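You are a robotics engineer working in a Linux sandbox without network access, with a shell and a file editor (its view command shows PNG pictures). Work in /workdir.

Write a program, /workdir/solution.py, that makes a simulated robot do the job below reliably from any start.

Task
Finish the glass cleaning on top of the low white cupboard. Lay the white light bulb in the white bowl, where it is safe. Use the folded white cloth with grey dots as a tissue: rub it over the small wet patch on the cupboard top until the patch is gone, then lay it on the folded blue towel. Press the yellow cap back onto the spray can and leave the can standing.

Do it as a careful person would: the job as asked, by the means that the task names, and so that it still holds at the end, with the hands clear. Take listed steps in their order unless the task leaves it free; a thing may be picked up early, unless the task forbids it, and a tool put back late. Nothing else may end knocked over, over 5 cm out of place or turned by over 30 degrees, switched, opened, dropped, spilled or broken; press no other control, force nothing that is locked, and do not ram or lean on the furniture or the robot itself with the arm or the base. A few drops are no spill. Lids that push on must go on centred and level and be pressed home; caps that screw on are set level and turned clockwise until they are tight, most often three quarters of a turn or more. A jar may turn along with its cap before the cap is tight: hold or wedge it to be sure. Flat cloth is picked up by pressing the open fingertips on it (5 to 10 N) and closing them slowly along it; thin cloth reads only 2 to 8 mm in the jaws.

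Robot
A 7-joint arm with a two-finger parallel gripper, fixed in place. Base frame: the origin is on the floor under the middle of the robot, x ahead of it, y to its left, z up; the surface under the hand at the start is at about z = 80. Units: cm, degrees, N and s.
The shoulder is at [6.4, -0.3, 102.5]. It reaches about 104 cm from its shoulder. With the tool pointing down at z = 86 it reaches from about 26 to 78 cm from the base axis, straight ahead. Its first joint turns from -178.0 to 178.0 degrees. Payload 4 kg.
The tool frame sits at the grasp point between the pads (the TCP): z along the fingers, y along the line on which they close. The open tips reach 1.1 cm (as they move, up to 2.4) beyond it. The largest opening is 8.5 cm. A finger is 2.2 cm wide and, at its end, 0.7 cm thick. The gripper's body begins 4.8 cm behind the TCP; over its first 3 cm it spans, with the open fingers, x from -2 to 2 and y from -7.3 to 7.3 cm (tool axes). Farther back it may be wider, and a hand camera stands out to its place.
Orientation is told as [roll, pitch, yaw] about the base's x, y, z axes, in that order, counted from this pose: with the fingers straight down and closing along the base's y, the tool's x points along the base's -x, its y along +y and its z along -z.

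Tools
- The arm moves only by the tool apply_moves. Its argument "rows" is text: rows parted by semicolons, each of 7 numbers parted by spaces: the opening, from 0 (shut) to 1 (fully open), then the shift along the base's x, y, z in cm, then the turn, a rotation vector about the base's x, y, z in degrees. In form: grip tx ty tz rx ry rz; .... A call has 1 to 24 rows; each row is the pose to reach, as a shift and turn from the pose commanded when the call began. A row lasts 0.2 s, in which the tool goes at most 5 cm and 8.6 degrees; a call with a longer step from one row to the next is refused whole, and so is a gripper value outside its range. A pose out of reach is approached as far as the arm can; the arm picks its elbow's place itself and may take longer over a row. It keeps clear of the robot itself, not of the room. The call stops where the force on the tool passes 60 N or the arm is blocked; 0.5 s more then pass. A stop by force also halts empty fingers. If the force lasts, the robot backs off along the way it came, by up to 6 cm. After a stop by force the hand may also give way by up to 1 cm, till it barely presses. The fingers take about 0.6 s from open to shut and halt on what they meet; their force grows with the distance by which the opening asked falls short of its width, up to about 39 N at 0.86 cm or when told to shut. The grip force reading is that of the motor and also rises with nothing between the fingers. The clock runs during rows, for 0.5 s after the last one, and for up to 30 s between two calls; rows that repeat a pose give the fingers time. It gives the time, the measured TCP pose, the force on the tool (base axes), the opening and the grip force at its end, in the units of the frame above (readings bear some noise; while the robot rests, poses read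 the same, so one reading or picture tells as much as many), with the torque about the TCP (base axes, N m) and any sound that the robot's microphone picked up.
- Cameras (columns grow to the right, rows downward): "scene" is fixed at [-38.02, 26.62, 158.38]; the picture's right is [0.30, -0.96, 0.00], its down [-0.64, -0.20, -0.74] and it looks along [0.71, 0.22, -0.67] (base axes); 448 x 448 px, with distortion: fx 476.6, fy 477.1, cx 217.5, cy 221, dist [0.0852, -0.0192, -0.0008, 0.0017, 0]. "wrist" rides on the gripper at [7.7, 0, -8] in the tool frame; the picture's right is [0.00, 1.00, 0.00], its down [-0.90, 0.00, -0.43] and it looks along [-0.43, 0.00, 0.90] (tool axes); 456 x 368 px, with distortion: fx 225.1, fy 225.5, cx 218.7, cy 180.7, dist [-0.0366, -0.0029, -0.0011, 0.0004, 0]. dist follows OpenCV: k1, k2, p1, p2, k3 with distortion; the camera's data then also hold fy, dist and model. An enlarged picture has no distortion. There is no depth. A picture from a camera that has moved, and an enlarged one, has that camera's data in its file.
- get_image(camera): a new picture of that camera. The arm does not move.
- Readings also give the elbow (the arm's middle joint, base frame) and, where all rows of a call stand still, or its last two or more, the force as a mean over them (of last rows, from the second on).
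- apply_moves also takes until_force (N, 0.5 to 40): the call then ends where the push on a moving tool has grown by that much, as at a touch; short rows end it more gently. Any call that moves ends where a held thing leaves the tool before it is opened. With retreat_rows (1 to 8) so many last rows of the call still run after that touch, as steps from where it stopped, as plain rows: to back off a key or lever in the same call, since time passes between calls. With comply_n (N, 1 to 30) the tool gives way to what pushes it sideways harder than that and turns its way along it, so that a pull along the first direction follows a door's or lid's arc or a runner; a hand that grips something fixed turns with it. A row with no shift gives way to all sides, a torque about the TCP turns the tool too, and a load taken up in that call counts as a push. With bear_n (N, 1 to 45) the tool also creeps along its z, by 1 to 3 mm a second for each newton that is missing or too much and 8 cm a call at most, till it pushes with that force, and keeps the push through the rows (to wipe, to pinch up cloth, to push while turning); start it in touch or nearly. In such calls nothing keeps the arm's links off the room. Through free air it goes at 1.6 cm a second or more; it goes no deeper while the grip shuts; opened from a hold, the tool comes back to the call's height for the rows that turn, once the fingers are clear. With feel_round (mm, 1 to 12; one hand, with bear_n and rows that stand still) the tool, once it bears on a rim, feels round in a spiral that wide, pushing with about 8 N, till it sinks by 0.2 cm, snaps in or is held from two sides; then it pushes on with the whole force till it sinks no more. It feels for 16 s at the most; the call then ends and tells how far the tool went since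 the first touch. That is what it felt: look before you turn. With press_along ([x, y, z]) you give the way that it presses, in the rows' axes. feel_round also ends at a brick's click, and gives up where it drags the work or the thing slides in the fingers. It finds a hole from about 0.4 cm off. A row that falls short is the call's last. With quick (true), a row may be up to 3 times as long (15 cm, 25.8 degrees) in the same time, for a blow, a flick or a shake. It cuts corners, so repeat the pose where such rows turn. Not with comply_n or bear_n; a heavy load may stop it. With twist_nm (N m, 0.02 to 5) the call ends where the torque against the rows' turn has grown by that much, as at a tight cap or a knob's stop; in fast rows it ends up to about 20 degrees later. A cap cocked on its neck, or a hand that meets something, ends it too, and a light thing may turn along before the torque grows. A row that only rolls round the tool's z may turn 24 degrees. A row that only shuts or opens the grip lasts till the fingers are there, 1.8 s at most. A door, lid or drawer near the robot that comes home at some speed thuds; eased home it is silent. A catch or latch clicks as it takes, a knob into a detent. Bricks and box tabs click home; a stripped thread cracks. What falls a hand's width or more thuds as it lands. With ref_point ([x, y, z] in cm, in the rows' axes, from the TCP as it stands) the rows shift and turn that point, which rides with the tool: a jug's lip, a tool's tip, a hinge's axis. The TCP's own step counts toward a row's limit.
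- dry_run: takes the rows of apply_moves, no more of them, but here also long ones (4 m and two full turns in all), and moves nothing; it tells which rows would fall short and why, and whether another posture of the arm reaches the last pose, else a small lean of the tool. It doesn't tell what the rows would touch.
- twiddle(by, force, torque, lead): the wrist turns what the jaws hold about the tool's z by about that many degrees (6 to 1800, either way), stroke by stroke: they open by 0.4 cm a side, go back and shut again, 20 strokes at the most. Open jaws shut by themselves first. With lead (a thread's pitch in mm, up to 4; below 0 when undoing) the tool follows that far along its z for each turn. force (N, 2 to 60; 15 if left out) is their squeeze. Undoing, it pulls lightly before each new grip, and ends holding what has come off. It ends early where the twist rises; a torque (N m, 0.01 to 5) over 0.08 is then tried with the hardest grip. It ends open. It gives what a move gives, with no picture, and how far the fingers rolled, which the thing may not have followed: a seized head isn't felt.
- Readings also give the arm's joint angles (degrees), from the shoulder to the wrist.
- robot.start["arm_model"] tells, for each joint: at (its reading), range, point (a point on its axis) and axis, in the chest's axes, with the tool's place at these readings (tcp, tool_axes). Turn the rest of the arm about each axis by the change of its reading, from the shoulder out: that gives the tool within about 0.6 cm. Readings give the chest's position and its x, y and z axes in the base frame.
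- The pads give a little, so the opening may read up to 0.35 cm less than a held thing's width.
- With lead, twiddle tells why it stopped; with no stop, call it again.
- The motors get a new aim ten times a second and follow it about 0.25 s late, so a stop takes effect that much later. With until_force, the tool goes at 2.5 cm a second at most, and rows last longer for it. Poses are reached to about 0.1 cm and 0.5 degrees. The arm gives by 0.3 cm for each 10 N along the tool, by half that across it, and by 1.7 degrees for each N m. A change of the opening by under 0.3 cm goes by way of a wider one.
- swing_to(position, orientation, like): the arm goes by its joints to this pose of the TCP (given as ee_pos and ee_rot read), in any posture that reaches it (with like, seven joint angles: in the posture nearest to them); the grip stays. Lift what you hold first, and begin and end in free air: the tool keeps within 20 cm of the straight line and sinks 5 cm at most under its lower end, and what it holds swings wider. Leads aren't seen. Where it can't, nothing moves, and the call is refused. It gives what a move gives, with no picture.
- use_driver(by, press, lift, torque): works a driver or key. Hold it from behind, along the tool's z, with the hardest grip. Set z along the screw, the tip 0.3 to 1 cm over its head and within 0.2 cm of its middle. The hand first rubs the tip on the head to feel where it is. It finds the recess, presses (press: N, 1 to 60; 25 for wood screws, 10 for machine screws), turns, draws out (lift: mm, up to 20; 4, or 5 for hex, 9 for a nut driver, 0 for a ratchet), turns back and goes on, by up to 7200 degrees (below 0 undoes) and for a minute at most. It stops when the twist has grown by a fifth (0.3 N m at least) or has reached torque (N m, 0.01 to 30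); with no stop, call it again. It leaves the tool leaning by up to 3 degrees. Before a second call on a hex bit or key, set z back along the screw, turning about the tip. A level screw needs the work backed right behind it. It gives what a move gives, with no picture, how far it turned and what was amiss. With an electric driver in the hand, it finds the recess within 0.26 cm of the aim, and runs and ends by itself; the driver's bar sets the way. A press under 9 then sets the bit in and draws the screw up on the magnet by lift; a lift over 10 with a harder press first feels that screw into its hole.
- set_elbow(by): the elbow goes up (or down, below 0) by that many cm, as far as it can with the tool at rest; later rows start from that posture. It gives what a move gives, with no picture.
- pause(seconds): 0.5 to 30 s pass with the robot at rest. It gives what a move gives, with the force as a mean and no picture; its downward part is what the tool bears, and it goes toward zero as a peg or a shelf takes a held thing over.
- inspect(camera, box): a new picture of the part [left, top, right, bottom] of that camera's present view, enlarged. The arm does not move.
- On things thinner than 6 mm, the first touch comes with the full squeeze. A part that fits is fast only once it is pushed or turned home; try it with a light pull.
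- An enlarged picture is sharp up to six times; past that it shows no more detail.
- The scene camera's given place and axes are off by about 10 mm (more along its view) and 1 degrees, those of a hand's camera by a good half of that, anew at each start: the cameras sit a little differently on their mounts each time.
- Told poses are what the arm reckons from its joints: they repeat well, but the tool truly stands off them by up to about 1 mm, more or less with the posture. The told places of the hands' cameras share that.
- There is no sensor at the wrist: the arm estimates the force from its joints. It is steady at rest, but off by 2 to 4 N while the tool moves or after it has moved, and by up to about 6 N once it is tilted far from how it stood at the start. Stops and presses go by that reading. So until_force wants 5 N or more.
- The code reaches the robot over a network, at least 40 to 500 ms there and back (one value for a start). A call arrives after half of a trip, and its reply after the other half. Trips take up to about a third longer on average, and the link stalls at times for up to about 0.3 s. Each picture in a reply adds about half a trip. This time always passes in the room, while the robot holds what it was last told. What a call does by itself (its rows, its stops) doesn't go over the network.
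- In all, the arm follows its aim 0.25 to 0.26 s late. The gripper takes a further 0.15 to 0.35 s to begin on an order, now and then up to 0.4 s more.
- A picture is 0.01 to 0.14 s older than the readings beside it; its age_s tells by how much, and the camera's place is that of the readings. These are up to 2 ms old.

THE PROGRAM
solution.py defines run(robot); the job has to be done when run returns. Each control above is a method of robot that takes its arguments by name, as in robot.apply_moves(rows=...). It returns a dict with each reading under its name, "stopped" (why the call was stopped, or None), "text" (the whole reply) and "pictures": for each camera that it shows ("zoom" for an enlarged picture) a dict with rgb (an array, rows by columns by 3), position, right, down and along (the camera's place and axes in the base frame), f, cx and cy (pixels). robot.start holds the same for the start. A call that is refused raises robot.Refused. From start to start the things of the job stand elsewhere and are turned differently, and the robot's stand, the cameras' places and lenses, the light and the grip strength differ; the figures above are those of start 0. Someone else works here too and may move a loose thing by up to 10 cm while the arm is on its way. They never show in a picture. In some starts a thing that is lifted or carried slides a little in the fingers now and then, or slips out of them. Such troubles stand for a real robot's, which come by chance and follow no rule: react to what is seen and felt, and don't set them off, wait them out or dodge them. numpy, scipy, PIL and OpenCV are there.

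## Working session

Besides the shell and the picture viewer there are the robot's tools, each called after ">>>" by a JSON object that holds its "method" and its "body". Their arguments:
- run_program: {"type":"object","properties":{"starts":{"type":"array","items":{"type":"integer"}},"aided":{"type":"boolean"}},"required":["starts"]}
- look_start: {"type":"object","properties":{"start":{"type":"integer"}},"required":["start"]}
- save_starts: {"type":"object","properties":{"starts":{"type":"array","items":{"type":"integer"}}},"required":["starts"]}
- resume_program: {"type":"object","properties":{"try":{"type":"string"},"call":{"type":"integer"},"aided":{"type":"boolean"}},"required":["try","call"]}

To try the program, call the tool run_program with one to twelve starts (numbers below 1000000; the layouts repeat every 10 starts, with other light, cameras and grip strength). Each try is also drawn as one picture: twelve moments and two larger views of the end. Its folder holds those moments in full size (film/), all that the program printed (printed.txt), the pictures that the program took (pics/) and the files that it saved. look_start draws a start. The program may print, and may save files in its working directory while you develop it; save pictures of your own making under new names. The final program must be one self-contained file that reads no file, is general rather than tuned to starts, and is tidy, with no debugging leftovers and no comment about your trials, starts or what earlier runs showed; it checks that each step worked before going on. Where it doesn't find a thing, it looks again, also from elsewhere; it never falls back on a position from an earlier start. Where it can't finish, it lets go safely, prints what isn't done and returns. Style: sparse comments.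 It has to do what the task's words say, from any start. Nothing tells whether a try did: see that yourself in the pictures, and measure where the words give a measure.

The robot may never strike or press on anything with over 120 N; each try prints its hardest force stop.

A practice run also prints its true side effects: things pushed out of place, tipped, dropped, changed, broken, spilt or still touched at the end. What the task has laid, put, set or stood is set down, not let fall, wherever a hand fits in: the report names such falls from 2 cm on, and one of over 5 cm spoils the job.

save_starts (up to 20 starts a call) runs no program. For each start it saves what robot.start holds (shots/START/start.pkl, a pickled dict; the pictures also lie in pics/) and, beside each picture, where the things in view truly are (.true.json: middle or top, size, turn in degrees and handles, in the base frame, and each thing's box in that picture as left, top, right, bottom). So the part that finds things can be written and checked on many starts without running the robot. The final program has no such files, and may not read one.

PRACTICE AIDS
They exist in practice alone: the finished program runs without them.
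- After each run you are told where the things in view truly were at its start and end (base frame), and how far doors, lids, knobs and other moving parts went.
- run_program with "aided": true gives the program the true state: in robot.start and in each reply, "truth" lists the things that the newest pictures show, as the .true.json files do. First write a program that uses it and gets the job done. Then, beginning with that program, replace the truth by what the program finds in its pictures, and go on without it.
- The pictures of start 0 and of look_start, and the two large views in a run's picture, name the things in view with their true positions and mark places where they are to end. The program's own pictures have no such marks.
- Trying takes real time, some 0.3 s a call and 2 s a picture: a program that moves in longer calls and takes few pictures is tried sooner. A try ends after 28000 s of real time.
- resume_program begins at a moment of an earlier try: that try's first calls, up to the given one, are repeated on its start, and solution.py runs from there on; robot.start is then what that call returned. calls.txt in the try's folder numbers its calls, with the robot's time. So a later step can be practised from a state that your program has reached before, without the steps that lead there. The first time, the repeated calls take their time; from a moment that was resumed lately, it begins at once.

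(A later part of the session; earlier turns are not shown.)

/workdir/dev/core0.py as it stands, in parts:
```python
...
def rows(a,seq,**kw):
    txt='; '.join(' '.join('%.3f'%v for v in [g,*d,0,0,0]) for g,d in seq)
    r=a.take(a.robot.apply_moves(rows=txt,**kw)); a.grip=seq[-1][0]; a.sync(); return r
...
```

>>> {"method": "run_program", "body": {"starts": [20,27,29], "aided": true}}

```text
start 20: the program crashed; ended at 6 s after 2 calls; force stops 0; side effects: none; picture: runs/014_start20/film.png
truly, at the start (base frame, cm): light bulb middle [19.3, 75.5, 82.9], turned -150.0 degrees; serving bowl middle [52.5, 39.8, 84.0], turned -135.0 degrees; folded cleaning cloth middle [14.8, 46.1, 81.0], turned 112.0 degrees; folded hand towel middle [33.2, 29.0, 82.7], turned -135.0 degrees; furniture polish can middle [22.7, 64.7, 89.7], turned -100.0 degrees
truly, at the end (base frame, cm): light bulb middle [19.3, 75.5, 82.9], turned -150.0 degrees; serving bowl middle [52.5, 39.8, 84.0], turned -135.0 degrees; folded cleaning cloth middle [14.8, 46.1, 81.0], turned 112.0 degrees; folded hand towel middle [33.2, 29.0, 82.7], turned -135.0 degrees; furniture polish can middle [22.7, 64.7, 89.7], turned -100.0 degrees
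Traceback (most recent call last):
  File "solution.py", line 696, in run
    job.begin()
    ~~~~~~~~~^^
  File "solution.py", line 387, in begin
    self.find_top()
    ~~~~~~~~~~~~~^^
  File "solution.py", line 678, in find_top
    self.travel(at_height(self.world.shoulder+40*heading(toward),132)-rot@CAMERA_AT,rot)
    ~~~~~~~~~~~^^^^^^^^^^^^^^^^^^^^^^^^^^^^^^^^^^^^^^^^^^^^^^^^^^^^^^^^^^^^^^^^^^^^^^^^^
  File "solution.py", line 340, in travel
    raise Failure(f"the arm did not arrive ({stopped})")
<run_path>.Failure: the arm did not arrive (None)

start 27: the program ran to its end; ended at 216 s after 119 calls; force stops 0; side effects: none; picture: runs/014_start27/film.png
truly, at the start (base frame, cm): light bulb middle [27.5, 79.5, 82.9], turned -58.0 degrees; serving bowl middle [56.1, 43.4, 84.0], turned -135.0 degrees; folded cleaning cloth middle [24.1, 51.8, 81.0], turned -63.0 degrees; folded hand towel middle [36.8, 32.5, 82.7], turned -135.0 degrees; furniture polish can middle [35.7, 67.2, 89.7], turned -48.0 degrees
truly, at the end (base frame, cm): light bulb middle [56.6, 43.8, 83.7], turned -65.0 degrees; serving bowl middle [56.1, 43.4, 84.0], turned -135.0 degrees; folded cleaning cloth middle [36.5, 32.8, 86.5], turned -149.0 degrees; folded hand towel middle [36.7, 33.9, 82.7], turned -133.0 degrees; furniture polish can middle [35.7, 67.1, 89.7], turned -47.0 degrees; lid middle [35.7, 67.1, 99.0], turned -177.0 degrees
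truly, parts that move: left low cupboard door turns from 0 (shut) to 108 (open) degrees: 0 at the start, 0 to 0 on the way, 0 at the end; right low cupboard door turns from 0 (shut) to 108 (open) degrees: 0 at the start, 0 to 0 on the way, 0 at the end
stow_bulb ok; call 28 t 50.5
  call 38 None stopped in row 3: the held thing left the tool; the commanded pose is now the measured one [8.95, 65.26, 84.95]
  call 61 None stopped in row 6: the held thing left the tool; the commanded pose is now the measured one [8.87, 57.91, 84.22]
  call 69 None stopped in row 3: the held thing left the tool; the commanded pose is now the measured one [9.07, 51.64, 85.54]
  call 76 None stopped in row 3: the held thing left the tool; the commanded pose is now the measured one [9.0, 51.44, 85.02]
wipe ok; call 80 t 153.8
  MOVED cloth [36.8, 32.5, 88.1] -149.0 -> [36.5, 32.8, 86.5] -149.0 0 call 93 hand [23.71, 41.65, 89.39]
lay_cloth ok; call 95 t 186.7
  call 114 snap stopped in row 13: the force on the tool changed by as much as was asked; the commanded pose now lies on the row's line, as far along as the tool got [35.7, 67.16, 99.24]
fit_cap ok; call 119 t 215.5
{'bulb': ([32.9, 14.9, 83.7], 35), 'bowl': ([32.3, 15.0, 84.0], 0), 'cloth': ([10.9, 21.4, 86.5], 0), 'towel': ([11.9, 22.0, 82.7], 0), 'can': ([34.6, 46.2, 89.7], 0), 'cap': ([34.6, 46.2, 99.0], 0)}

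start 29: the program ran to its end; ended at 223 s after 111 calls; force stops 0; side effects: none; picture: runs/014_start29/film.png
truly, at the start (base frame, cm): light bulb middle [75.1, 50.2, 82.9], turned 56.0 degrees; serving bowl middle [70.3, -9.0, 84.0], turned 180.0 degrees; folded cleaning cloth middle [50.6, 23.0, 81.0], turned -83.0 degrees; folded hand towel middle [49.0, -3.0, 82.7], turned 180.0 degrees; furniture polish can middle [68.5, 29.4, 89.7], turned 80.0 degrees
truly, at the end (base frame, cm): light bulb middle [75.1, 50.2, 82.9], turned 56.0 degrees; serving bowl middle [70.3, -9.0, 84.0], turned 180.0 degrees; folded cleaning cloth middle [42.0, 30.3, 80.7], turned -80.0 degrees; folded hand towel middle [49.0, -3.0, 82.7], turned 180.0 degrees; furniture polish can middle [68.5, 29.3, 89.7], turned 80.0 degrees; lid middle [68.5, 29.3, 99.0], turned -149.0 degrees
truly, parts that move: left low cupboard door turns from 0 (shut) to 108 (open) degrees: 0 at the start, 0 to 0 on the way, 0 at the end; right low cupboard door turns from 0 (shut) to 108 (open) degrees: 0 at the start, 0 to 0 on the way, 0 at the end
stow_bulb FAILED the hand met something on its way to the bulb call 15 [75.9  51.67 83.51] 8.52
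Traceback (most recent call last):
  File "solution.py", line 699, in run
    getattr(job,step)(); print(step,'ok; call',robot.n,'t',robot.last['clock'])
    ~~~~~~~~~~~~~~~~~^^
  File "solution.py", line 462, in stow_bulb
    raise Failure("the hand met something on its way to the bulb")
<run_path>.Failure: the hand met something on its way to the bulb
  call 57 None stopped in row 2: the held thing left the tool; the commanded pose is now the measured one [41.51, 29.86, 84.38]
wipe ok; call 82 t 174.3
lay_cloth FAILED the arm did not arrive (None) call 85 [31.44 28.73 92.55] 8.52
Traceback (most recent call last):
  File "solution.py", line 699, in run
    getattr(job,step)(); print(step,'ok; call',robot.n,'t',robot.last['clock'])
    ~~~~~~~~~~~~~~~~~^^
  File "solution.py", line 545, in lay_cloth
    self.travel(at - 8.0 * top.axes[0], rot)
    ~~~~~~~~~~~^^^^^^^^^^^^^^^^^^^^^^^^^^^^^
  File "solution.py", line 340, in travel
    raise Failure(f"the arm did not arrive ({stopped})")
<run_path>.Failure: the arm did not arrive (None)
  call 106 snap stopped in row 11: the force on the tool changed by as much as was asked; the commanded pose now lies on the row's line, as far along as the tool got [68.5, 29.41, 99.34]
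fit_cap ok; call 111 t 222.0
{'bulb': ([37.1, 74.2, 82.9], 0), 'bowl': ([32.3, 15.0, 84.0], 0), 'cloth': ([4.0, 54.3, 80.7], 1), 'towel': ([11.0, 21.0, 82.7], 0), 'can': ([30.5, 53.3, 89.7], 0), 'cap': ([30.5, 53.3, 99.0], 0)}
```

```bash
cd /workdir; cat > tmp/calls.py <<'E'
import sys,pickle,numpy as np
D=pickle.load(open(f'/workdir/runs/{sys.argv[1]}/log.pkl','rb')); a,b=int(sys.argv[2]),int(sys.argv[3]); things=sys.argv[4:]
skip=('stopped', 'text', 'clock', 'ee_pos', 'ee_rot', 'wrist_force', 'moment', 'gripper_width', 'grip_force', 'joint angles', 'elbow', 'chest position', 'chest axes', 'truth', 'pictures', 'arm_model',"joints allow a turn about the tool's z of",'mean force')
for c in D['calls']:
    if a<=c['n']<=b:
        r=c['r']; kw=dict(c['kw']); rows=kw.pop('rows','').split(';')
        t=' '.join(f"{n}:{c['tr'][n]['centre']},{c['tr'][n]['yaw']:.0f},{c['tr'][n]['tilt']}" for n in things if n in c['tr'])
        if 'ee_pos' not in r: print(c['n'],c['name'],t); continue
        print(c['n'],r['clock'],len(rows),[round(float(x),1) for x in rows[-1].split()],kw or '',r['ee_pos'],'F',r['wrist_force'],'w',r['gripper_width'],r['grip_force'],'' if things else ('q',[round(x) for x in r['joint angles']]),(r['stopped'] or '')[:45],{k:str(v)[:150] for k,v in r.items() if k not in skip and not k.startswith('stopped')} or '',t)
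E
python3 tmp/calls.py 014_start20 1 3; python3 -c "
import pickle;print(pickle.load(open('runs/014_start20/log.pkl','rb'))['start']['text'])" | grep -e ee_pos -e joint; python3 tmp/calls.py 014_start29 11 16;  python3 tmp/calls.py 014_start29 82 86; python3 tmp/calls.py 014_start27 83 93 towel cloth
```

```text
1 3.2 9 [1.0, 0.0, 0.0, 1.9, -0.0, -0.0, -57.1]  [-8.36, 36.67, 115.97] F [0.1, -0.1, 0.1] w 8.53 0.0 ('q', [72, 19, -58, 72, 16, 98, -4])   
2 5.6 11 [1.0, 29.1, -1.3, 5.1, 36.2, 3.6, -53.0]  [-2.28, 36.43, 117.03] F [-0.7, 1.3, 0.8] w 8.53 0.0 ('q', [41, 15, -82, 80, 19, 91, -9])  {'out of reach, approached as far as the arm can': "row 3 (row 3: the arm would meet the robot's body; short by 2.7 cm and 6.0 degrees)"} 
ee_pos: [-8.37, 36.67, 114.07]
joint angles: [76.7, 16.0, -48.1, 75.8, 11.9, 93.2, 57.1]
11 21.1 3 [1.0, 0.9, 0.8, -3.0, 4.1, -5.6, -0.2]  [71.57, 48.62, 91.28] F [-0.6, 2.0, 0.8] w 8.52 0.1 ('q', [-134, -56, -152, 54, -37, 40, 21])   
12 get_image 
13 inspect 
14 23.8 4 [1.0, 2.8, 1.9, -4.9, -0.1, 0.0, 0.2]  [74.29, 50.55, 86.35] F [0.2, 2.5, 1.4] w 8.52 0.0 ('q', [-136, -65, -151, 45, -38, 41, 19])   
15 26.6 10 [1.0, 1.9, 1.4, -3.3, 0.1, -0.1, 0.3] {'until_force': 8.0} [75.9, 51.67, 83.51] F [-1.4, -0.7, -0.5] w 8.52 0.2 ('q', [-138, -70, -150, 37, -39, 43, 17]) stopped in row 10: the force on the tool chan  
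16 27.9 2 [1.0, 0.0, 0.0, 0.0, 0.0, 0.0, 0.0]  [75.89, 51.68, 83.51] F [-1.1, -0.3, -0.4] w 8.52 0.8 ('q', [-138, -70, -150, 37, -39, 43, 17])   
82 get_image 
83 176.9 5 [1.0, -10.7, -11.4, -0.2, 0.2, -0.1, -2.3]  [35.38, 24.94, 97.65] F [0.0, 0.7, 1.7] w 8.52 0.1 ('q', [-79, -10, -108, 120, -20, 38, 23])   
84 get_image 
85 182.3 15 [1.0, -8.6, 5.4, -16.4, -49.8, -67.0, 27.2]  [31.44, 28.73, 92.55] F [-0.3, 1.5, 2.0] w 8.52 0.1 ('q', [-86, -17, -155, 130, 59, 33, -65])  {'out of reach, approached as far as the arm can': "row 6 (row 6: the arm would meet the robot's body; short by 0.7 cm and 3.0 degrees)"} 
86 183.6 2 [1.0, 0.0, 0.0, 0.0, 0.0, 0.0, 0.0]  [31.46, 28.7, 92.56] F [-0.6, 1.7, 1.6] w 8.52 0.1 ('q', [-86, -17, -155, 130, 59, 33, -65])   
83 160.7 14 [1.0, -11.0, -2.8, -16.4, 14.0, -82.1, 25.0]  [-2.49, 40.32, 81.3] F [0.7, -0.5, 2.2] w 8.53 0.0    towel:[36.8, 32.5, 82.7],-135,0 cloth:[8.9, 51.7, 80.8],-70,0
84 162.3 5 [1.0, 4.3, 4.3, 0.0, -0.2, 0.4, 0.1]  [1.9, 44.67, 81.27] F [-0.2, -1.2, 1.4] w 8.53 0.1    towel:[36.8, 32.5, 82.7],-135,0 cloth:[8.9, 51.7, 80.8],-70,0
85 163.8 5 [1.0, 1.3, 1.4, 0.0, -0.0, -0.3, 0.1] {'until_force': 8.0} [3.23, 46.02, 81.31] F [0.3, -1.2, 1.5] w 8.53 0.0    towel:[36.8, 32.5, 82.7],-135,0 cloth:[8.9, 51.7, 80.8],-70,0
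86 166.4 4 [0.0, 0.0, 0.0, 0.0, 0.0, 0.0, 0.0]  [3.22, 46.07, 81.47] F [0.4, -0.7, 4.3] w 2.2 41.4    towel:[36.8, 32.5, 82.7],-135,0 cloth:[9.0, 51.8, 81.3],-70,0
87 170.0 15 [0.0, 4.2, 4.2, 20.0, 0.0, 0.0, 0.0]  [7.5, 50.29, 101.35] F [0.7, -0.6, 0.9] w 2.08 41.5    towel:[36.8, 32.5, 82.7],-135,0 cloth:[12.2, 54.6, 97.0],-70,17
88 174.1 16 [0.0, 28.5, -17.2, 0.2, -0.6, 10.5, -79.7]  [35.93, 33.03, 101.57] F [1.3, -1.0, 0.6] w 2.04 41.5    towel:[36.8, 32.5, 82.7],-135,0 cloth:[38.9, 32.4, 94.9],-149,74
89 get_image towel:[36.8, 32.5, 82.7],-135,0 cloth:[38.9, 32.4, 94.9],-149,74
90 178.0 16 [0.0, -5.7, 4.1, -12.0, -0.2, 0.2, -0.1]  [30.24, 37.07, 89.62] F [1.4, -0.5, 1.2] w 2.04 41.7    towel:[36.7, 33.9, 82.7],-133,0 cloth:[35.7, 34.0, 89.0],-149,32
91 179.9 10 [0.0, 0.0, 0.0, -2.5, 0.4, -0.0, -0.2] {'until_force': 5.0} [30.23, 37.11, 88.46] F [2.0, -0.6, 2.8] w 2.04 41.8  stopped in row 7: the force on the tool chang  towel:[36.7, 33.9, 82.7],-133,0 cloth:[36.7, 32.9, 87.6],-149,17
92 180.9 2 [0.4, 0.0, 0.0, 1.0, 0.0, 0.0, 0.0]  [30.22, 37.11, 89.44] F [1.8, 0.0, 0.7] w 3.6 0.4    towel:[36.7, 33.9, 82.7],-133,0 cloth:[36.8, 32.5, 88.1],-149,0
93 183.3 9 [0.4, -6.6, 4.6, 0.0, 0.0, 0.0, 0.0]  [23.71, 41.65, 89.39] F [1.1, -0.9, 2.3] w 3.6 0.0    towel:[36.7, 33.9, 82.7],-133,0 cloth:[36.5, 32.8, 86.5],-149,0
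```

```bash
cd /workdir && ls . dev tmp runs && cat dev/p1_base.py
```

```text
.:
build_aided.sh
dev
pics
runs
shots
solution.py
start0
tmp

dev:
aided.py
aided_job.py
core0.py
e1.py
e2.py
e3.py
e4.py
e5.py
e6.py
e7.py
p1_base.py
p3_plan.py
p4_job.py

runs:
002_start0
003_start0
003_start9
004_start6
005_start0
006_start0
007_start0
008_start6
009_start6
010_start6
011_start6
012_start6
013_start7
014_start20
014_start27
014_start29

tmp:
a.png
calls.py
hand.py
m_scene_0.png
m_scene_10.png
m_wrist_0.png
m_wrist_10.png
ml.py
mont.py
prof.py
rect.py
t_plan.py
"""Finish the glass cleaning: bulb into the bowl, wipe the patch, cloth onto the towel, cap onto the can.

Lengths are in cm, angles in degrees, positions in the robot's base frame.
"""
import itertools

import cv2
import numpy as np
from scipy import ndimage
from scipy.optimize import least_squares
from scipy.spatial.transform import Rotation

UP = np.array([0.0, 0.0, 1.0])
TOOL_DOWN = np.diag([-1.0, 1.0, -1.0])
CAMERA_AT = np.array([7.7, 0.0, -8.0])
OPEN = 8.5

# Sizes of the things. Profiles are (distance along the axis, radius).
TOP_Z, TOP_DEPTH, TOP_LENGTH, DOOR = 80.0, 42.0, 80.0, 2.0
GLOBE, BULB_SLOPE = 2.9, 14.0
BULB = np.array([(3.15, 0.0), (2.75, 1.15), (2.0, 2.15), (1.0, 2.76), (0.0, 2.9), (-1.0, 2.82), (-1.7, 2.6),
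                 (-2.8, 2.1), (-4.0, 1.7), (-5.0, 1.5), (-5.3, 1.3), (-7.1, 1.3), (-7.6, 0.0)])
BOWL = np.array([(1.1, 0.0), (1.15, 3.5), (2.2, 5.7), (3.7, 7.2), (5.6, 8.4), (8.0, 9.0)])
BOWL_RADIUS, BOWL_HEIGHT = 9.5, 8.0
CAN_RADIUS, CAN_HEIGHT, CAN_BAND, CAN_SEAT = 2.8, 19.5, (15.7, 16.35), 16.4
CAP_RADIUS, CAP_HEIGHT = 2.85, 5.2
CLOTH_HALF, CLOTH_THICK, CLOTH_HANG = 8.3, 2.0, 13.0
TOWEL_HALF, TOWEL_HEIGHT = np.array([12.0, 9.0]), 5.6


class Failure(Exception):
    pass


def unit(v):
    v = np.asarray(v, float)
    return v / np.maximum(np.linalg.norm(v, axis=-1, keepdims=True), 1e-9)


def norm(v):
    return np.linalg.norm(v, axis=-1)


def heading(angle):
    a = np.radians(angle)
    return np.stack([np.cos(a), np.sin(a), np.zeros_like(a)], -1)


def bearing(v):
    return np.degrees(np.arctan2(v[..., 1], v[..., 0]))


def at_height(p, z):
    p = np.array(p, float)
    p[..., 2] = z
    return p


def flat(v):
    return at_height(v, 0.0)


def turn(axis, angle):
    return Rotation.from_rotvec(np.asarray(axis) * np.radians(angle)[..., None]).as_matrix()


def leaning(toward, tilt, spin=0.0):
    """Tool axes with the fingers tilted from the vertical toward a bearing, the camera on that side."""
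    toward, tilt, spin = np.broadcast_arrays(toward, tilt, spin)
    return turn(heading(toward - 90.0), tilt) @ turn(UP, toward + 180.0 + spin) @ TOOL_DOWN


def grid(*axes):
    return np.array(list(itertools.product(*axes)), float).T


def between(start, goal, fractions):
    (p, rot), (q, end) = start, goal
    f = np.asarray(fractions, float)[:, None]
    swing = Rotation.from_matrix(end @ rot.T).as_rotvec()
    return p + f * (q - p), Rotation.from_rotvec(f * swing).as_matrix() @ rot


def angle_between(rot, other):
    return np.degrees(Rotation.from_matrix(rot @ other.T).magnitude())


def trace(poses, step, degrees):
    """Evenly spaced poses along the straight legs between the given ones, without the first."""
    legs = []
    for a, b in zip(poses, poses[1:]):
        n = max(1, int(np.ceil(max(norm(b[0] - a[0]) / step, angle_between(a[1], b[1]) / degrees))))
        legs.append(between(a, b, np.arange(1, n + 1) / n))
    return np.concatenate([leg[0] for leg in legs]), np.concatenate([leg[1] for leg in legs])


def cross_axes(axis):
    helper = np.where(np.abs(axis[..., 2:]) < 0.9, UP, [1.0, 0.0, 0.0])
    first = unit(np.cross(helper, axis))
    return first, np.cross(axis, first)


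def ring(count):
    return heading(np.arange(count) * 360.0 / count)


def revolved(centre, axis, profile, count=10):
    a, b = cross_axes(axis)
    round_ = ring(count)[:, :2] @ np.array([a, b])
    return np.concatenate([centre + s * axis + r * round_ for s, r in profile])


def finger_reach(width):
    """How far the fingertips stand beyond the TCP at this opening."""
    return -3.3 + np.sqrt(5.7 ** 2 - (width / 2 - 0.6) ** 2)


def finger_boxes(width):
    y, tip = width / 2, finger_reach(width)
    return [((-1.1, 1.1), (y, y + 0.7), (tip - 3.8, tip)),
            ((-0.8, 0.8), (y + 0.7, y + 1.3), (tip - 3.8, tip - 0.7)),
            ((-1.7, 1.7), (y, y + 1.9), (tip - 5.2, tip - 3.8)),
            ((-1.9, 1.9), (min(y, 1.0), y + 3.05), (tip - 6.5, tip - 4.7))]


def hand_points(width):
    """Points on the outside of the gripper, its camera and the wrist, in the tool frame."""
    boxes = finger_boxes(width)
    boxes[3] = (boxes[3][0], (width / 2 + 0.5, boxes[3][1][1]), boxes[3][2])
    boxes += [((-2.0, 2.0), (0.0, 4.0), (-10.0, -4.8)),
              ((-1.0, 1.0), (4.0, max(6.3, width / 2 + 3.0)), (-9.8, -6.0)),
              ((6.2, 9.7), (0.0, 1.5), (-11.8, -8.0)),
              ((3.5, 7.6), (0.0, 4.7), (-16.5, -13.2)),
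              ((-5.5, -3.2), (0.0, 2.0), (-12.0, -8.2))]
    points = []
    for box in boxes:
        sides = [np.linspace(lo, hi, int(np.ceil((hi - lo) / 2.3)) + 1) for lo, hi in box]
        half = grid(*sides).T
        points += [half, half * [1, -1, 1]]
    wrist = [(-z, 3.9 if z < 22 else 5.0) for z in np.arange(10.0, 36.0, 2.5)]
    return np.concatenate(points + [revolved(np.zeros(3), UP, wrist, 12)])
```

```bash
cd /workdir && cat dev/p3_plan.py
```

```text
class Top:
    """The cupboard top: u runs from the front edge to the wall, v from the right end to the left."""

    def __init__(self, corner, angle):
        self.corner, self.angle = flat(corner), angle
        self.axes = np.array([heading(angle), heading(angle + 90.0), UP])

    def place(self, u, v, z=TOP_Z):
        return self.corner + np.stack(np.broadcast_arrays(u, v, z), -1) @ self.axes

    def local(self, p):
        return (p - self.corner) @ self.axes.T

    def margin(self, p):
        u, v = self.local(p)[..., 0], self.local(p)[..., 1]
        return np.minimum(np.minimum(u, TOP_DEPTH - u), np.minimum(v, TOP_LENGTH - v))


def outside(*excess):
    """Signed distance from a box or a cylinder, given how far a point exceeds each of its bounds."""
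    excess = np.stack(excess)
    return np.sqrt((np.maximum(excess, 0) ** 2).sum(0)) + np.minimum(excess.max(0), 0)


def distance_to(name, thing, p):
    d = p - thing.at
    r, z = norm(d[..., :2]), p[..., 2] - TOP_Z
    if name == "can":
        return outside(r - CAN_RADIUS, z - CAN_HEIGHT)
    if name == "cap":
        along = d @ thing.axis
        return outside(norm(d - along[..., None] * thing.axis) - CAP_RADIUS, np.abs(along) - CAP_HEIGHT / 2)
    if name == "bulb":
        along = np.clip(d @ thing.axis, -6.3, 0.0)
        return norm(d - along[..., None] * thing.axis) - np.interp(along, [-6.3, -4.0, 0.0], [1.4, 1.6, GLOBE])
    if name == "bowl":
        fine = np.linspace(0, len(BOWL) - 1, 21)
        wall = np.stack([np.interp(fine, np.arange(len(BOWL)), column) for column in BOWL.T], -1)
        gap = outside(r - BOWL_RADIUS, z - BOWL_HEIGHT)
        hollow = (r < BOWL[-1, 1]) & (z < 16) & (z > np.interp(r, BOWL[:, 1], BOWL[:, 0]))
        gap[hollow] = np.hypot(z[hollow, None] - wall[:, 0], r[hollow, None] - wall[:, 1]).min(-1)
        return gap
    half, height = (TOWEL_HALF, TOWEL_HEIGHT) if name == "towel" else ((CLOTH_HALF, CLOTH_HALF), CLOTH_THICK)
    across = np.cross(UP, thing.axis)
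    return outside(np.abs(d @ thing.axis) - half[0], np.abs(d @ across) - half[1], z - height)


class World:
    """Where things were last seen, and how near a pose of the hand comes to them."""

    def __init__(self, start):
        model = start["arm_model"]
        joints = np.array(model["point"]) + start["chest position"]
        self.shoulder = joints[1]
        self.upper_arm, self.forearm = norm(joints[3] - joints[1]), norm(joints[5] - joints[3])
        self.hand = norm(np.array(model["tcp"]) - model["point"][5])
        self.top = None
        self.things = {}

    def outward(self, p):
        return bearing(p - self.shoulder)

    def gaps(self, at, rot, shape, skip=()):
        """The least distance from each obstacle, for each of several poses."""
        p = at[:, None] + shape @ np.swapaxes(rot, 1, 2)
        gaps = {"robot": outside(norm((p - self.shoulder)[..., :2]) - 10.0, p[..., 2] - 110.0)}
        if self.top is None:
            gaps["top"] = p[..., 2] - TOP_Z - CAN_HEIGHT
        else:
            u, v, z = np.moveaxis(self.top.local(p), -1, 0)
            middle = np.abs(v - TOP_LENGTH / 2)
            gaps["top"] = outside(-u, middle - TOP_LENGTH / 2, z - TOP_Z)
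            gaps["handles"] = outside(-u - 4.5, middle - 8.0, z - TOP_Z + 5.0)
            gaps["wall"] = np.minimum(TOP_DEPTH + 0.8 - u, TOP_LENGTH / 2 + 14.0 - middle)
            for name, thing in self.things.items():
                if name not in skip and name != "patch":
                    gaps[name] = distance_to(name, thing, p)
        return {name: gap.min(1) for name, gap in gaps.items() if name not in skip}

    def clearance(self, at, rot, shape, skip=()):
        return np.min(list(self.gaps(at, rot, shape, skip).values()), 0)

    def spare(self, at, rot):
        """Room left in the arm's reach and in its wrist joints, roughly in cm, with the elbow up."""
        fingers = rot[..., 2]
        span = at - self.hand * fingers - self.shoulder
        length, along = norm(span), unit(span)
        lift = unit(UP - along * along[..., 2:])
        cosine = np.clip((self.forearm ** 2 + length ** 2 - self.upper_arm ** 2) / (2 * self.forearm * length), -1, 1)
        forearm = along * cosine[..., None] - lift * np.sqrt(1 - cosine ** 2)[..., None]
        bend = np.degrees(np.arccos(np.clip((forearm * fingers).sum(-1), -1, 1)))
        hinge = unit(np.cross(fingers, forearm))
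        roll = np.degrees(np.arccos(np.clip((hinge * rot[..., 1]).sum(-1), -1, 1)))
        return np.min([self.upper_arm + self.forearm - 1.0 - length, length - 30.0, norm(span[..., :2]) - 12.0,
                       (112.0 - bend) / 4, (bend - 10.0) / 4, (150.0 - roll) / 4], 0)

    def route(self, start, goal, shape, skip=(), keep_low=0.0, room=2.5):
        """The shortest clear way found from one pose to another, over two way points at most."""
        rng = np.random.default_rng(0)
        ways = [[start, goal]]
        for _ in range(700):
            size = rng.choice([4.0, 9.0, 16.0, 26.0])
            fractions = np.sort(rng.choice([0.0, 0.0, 0.25, 0.5, 0.75, 1.0, 1.0], rng.choice([1, 2])))
            at, rot = between(start, goal, fractions)
            back = -heading(self.outward(at))
            shift = rng.uniform([0, -0.2, -0.6], [1, 1, 0.6], (len(at), 3)) * size
            at = at + shift[:, :1] * UP + shift[:, 1:2] * back + shift[:, 2:] * np.cross(UP, back)
            ways.append([start, *zip(at, rot), goal])

        def length(way):
            at = np.array([pose[0] for pose in way])
            return norm(np.diff(at, axis=0)).sum() + keep_low * at[:, 2].max()

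        ends = np.array([start[0], goal[0]]), np.array([start[1], goal[1]])
        end_gaps = self.gaps(*ends, shape, skip)
        least_spare = min(0.5, self.spare(*ends).min() - 0.3)
        for way in sorted(ways, key=length):
            at, rot = trace(way, 2.0, 7.0)
            if self.spare(at, rot).min() < least_spare:
                continue
            gaps = self.gaps(at, rot, shape, skip)
            slack = 0.15 * norm(at[:, None] - ends[0]) - 0.15
            if all((gaps[name] >= np.minimum(room, (end_gaps[name] + slack).min(1))).all() for name in gaps):
                return way
        return None


class Arm:
    def __init__(self, robot):
        self.robot = robot
        self.opening = 1.0
        self.heard = ""
        self.take(robot.start)

    def take(self, reply):
        self.reply = reply
        self.at = np.array(reply["ee_pos"], float)
        self.rot = Rotation.from_euler("xyz", reply["ee_rot"], degrees=True).as_matrix() @ TOOL_DOWN
        self.width = reply["gripper_width"]
        self.force = np.array(reply["wrist_force"], float)
        self.heard += str(reply.get("heard") or "")
        return reply["stopped"]

    @property
    def pose(self):
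        return self.at, self.rot

    def send(self, at, rot, openings=None, **options):
        """Passes through the given poses; returns why the robot stopped, if it did."""
        openings = np.full(len(at), self.opening) if openings is None else openings
        origin = self.pose
        for first in range(0, len(at), 24):
            part = slice(first, first + 24)
            turns = Rotation.from_matrix(rot[part] @ origin[1].T).as_rotvec(degrees=True)
            rows = np.column_stack([openings[part], at[part] - origin[0], turns])
            text = "; ".join(" ".join(f"{value:.3f}" for value in row) for row in rows)
            self.opening = float(rows[-1, 0])
            stopped = self.take(self.robot.apply_moves(rows=text, **options))
            if stopped:
                return stopped
            origin = at[part][-1], rot[part][-1]
        return None

    def follow(self, way, step=3.0, degrees=7.0, **options):
        at, rot = trace(way, step, degrees)
        return self.send(np.concatenate([at, at[-1:]]), np.concatenate([rot, rot[-1:]]), **options)

    def line(self, at, rot=None, step=2.0, **options):
        return self.follow([self.pose, (at, self.rot if rot is None else rot)], step, **options)

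    def hold(self, rows, openings=None, **options):
        return self.send(np.array([self.at] * rows), np.array([self.rot] * rows), openings, **options)

    def grip(self, width, rows=1):
        openings = np.linspace(self.opening, np.clip(width / OPEN, 0, 1), rows + 1)[1:]
        return self.hold(rows + 1, np.append(openings, openings[-1]))
```

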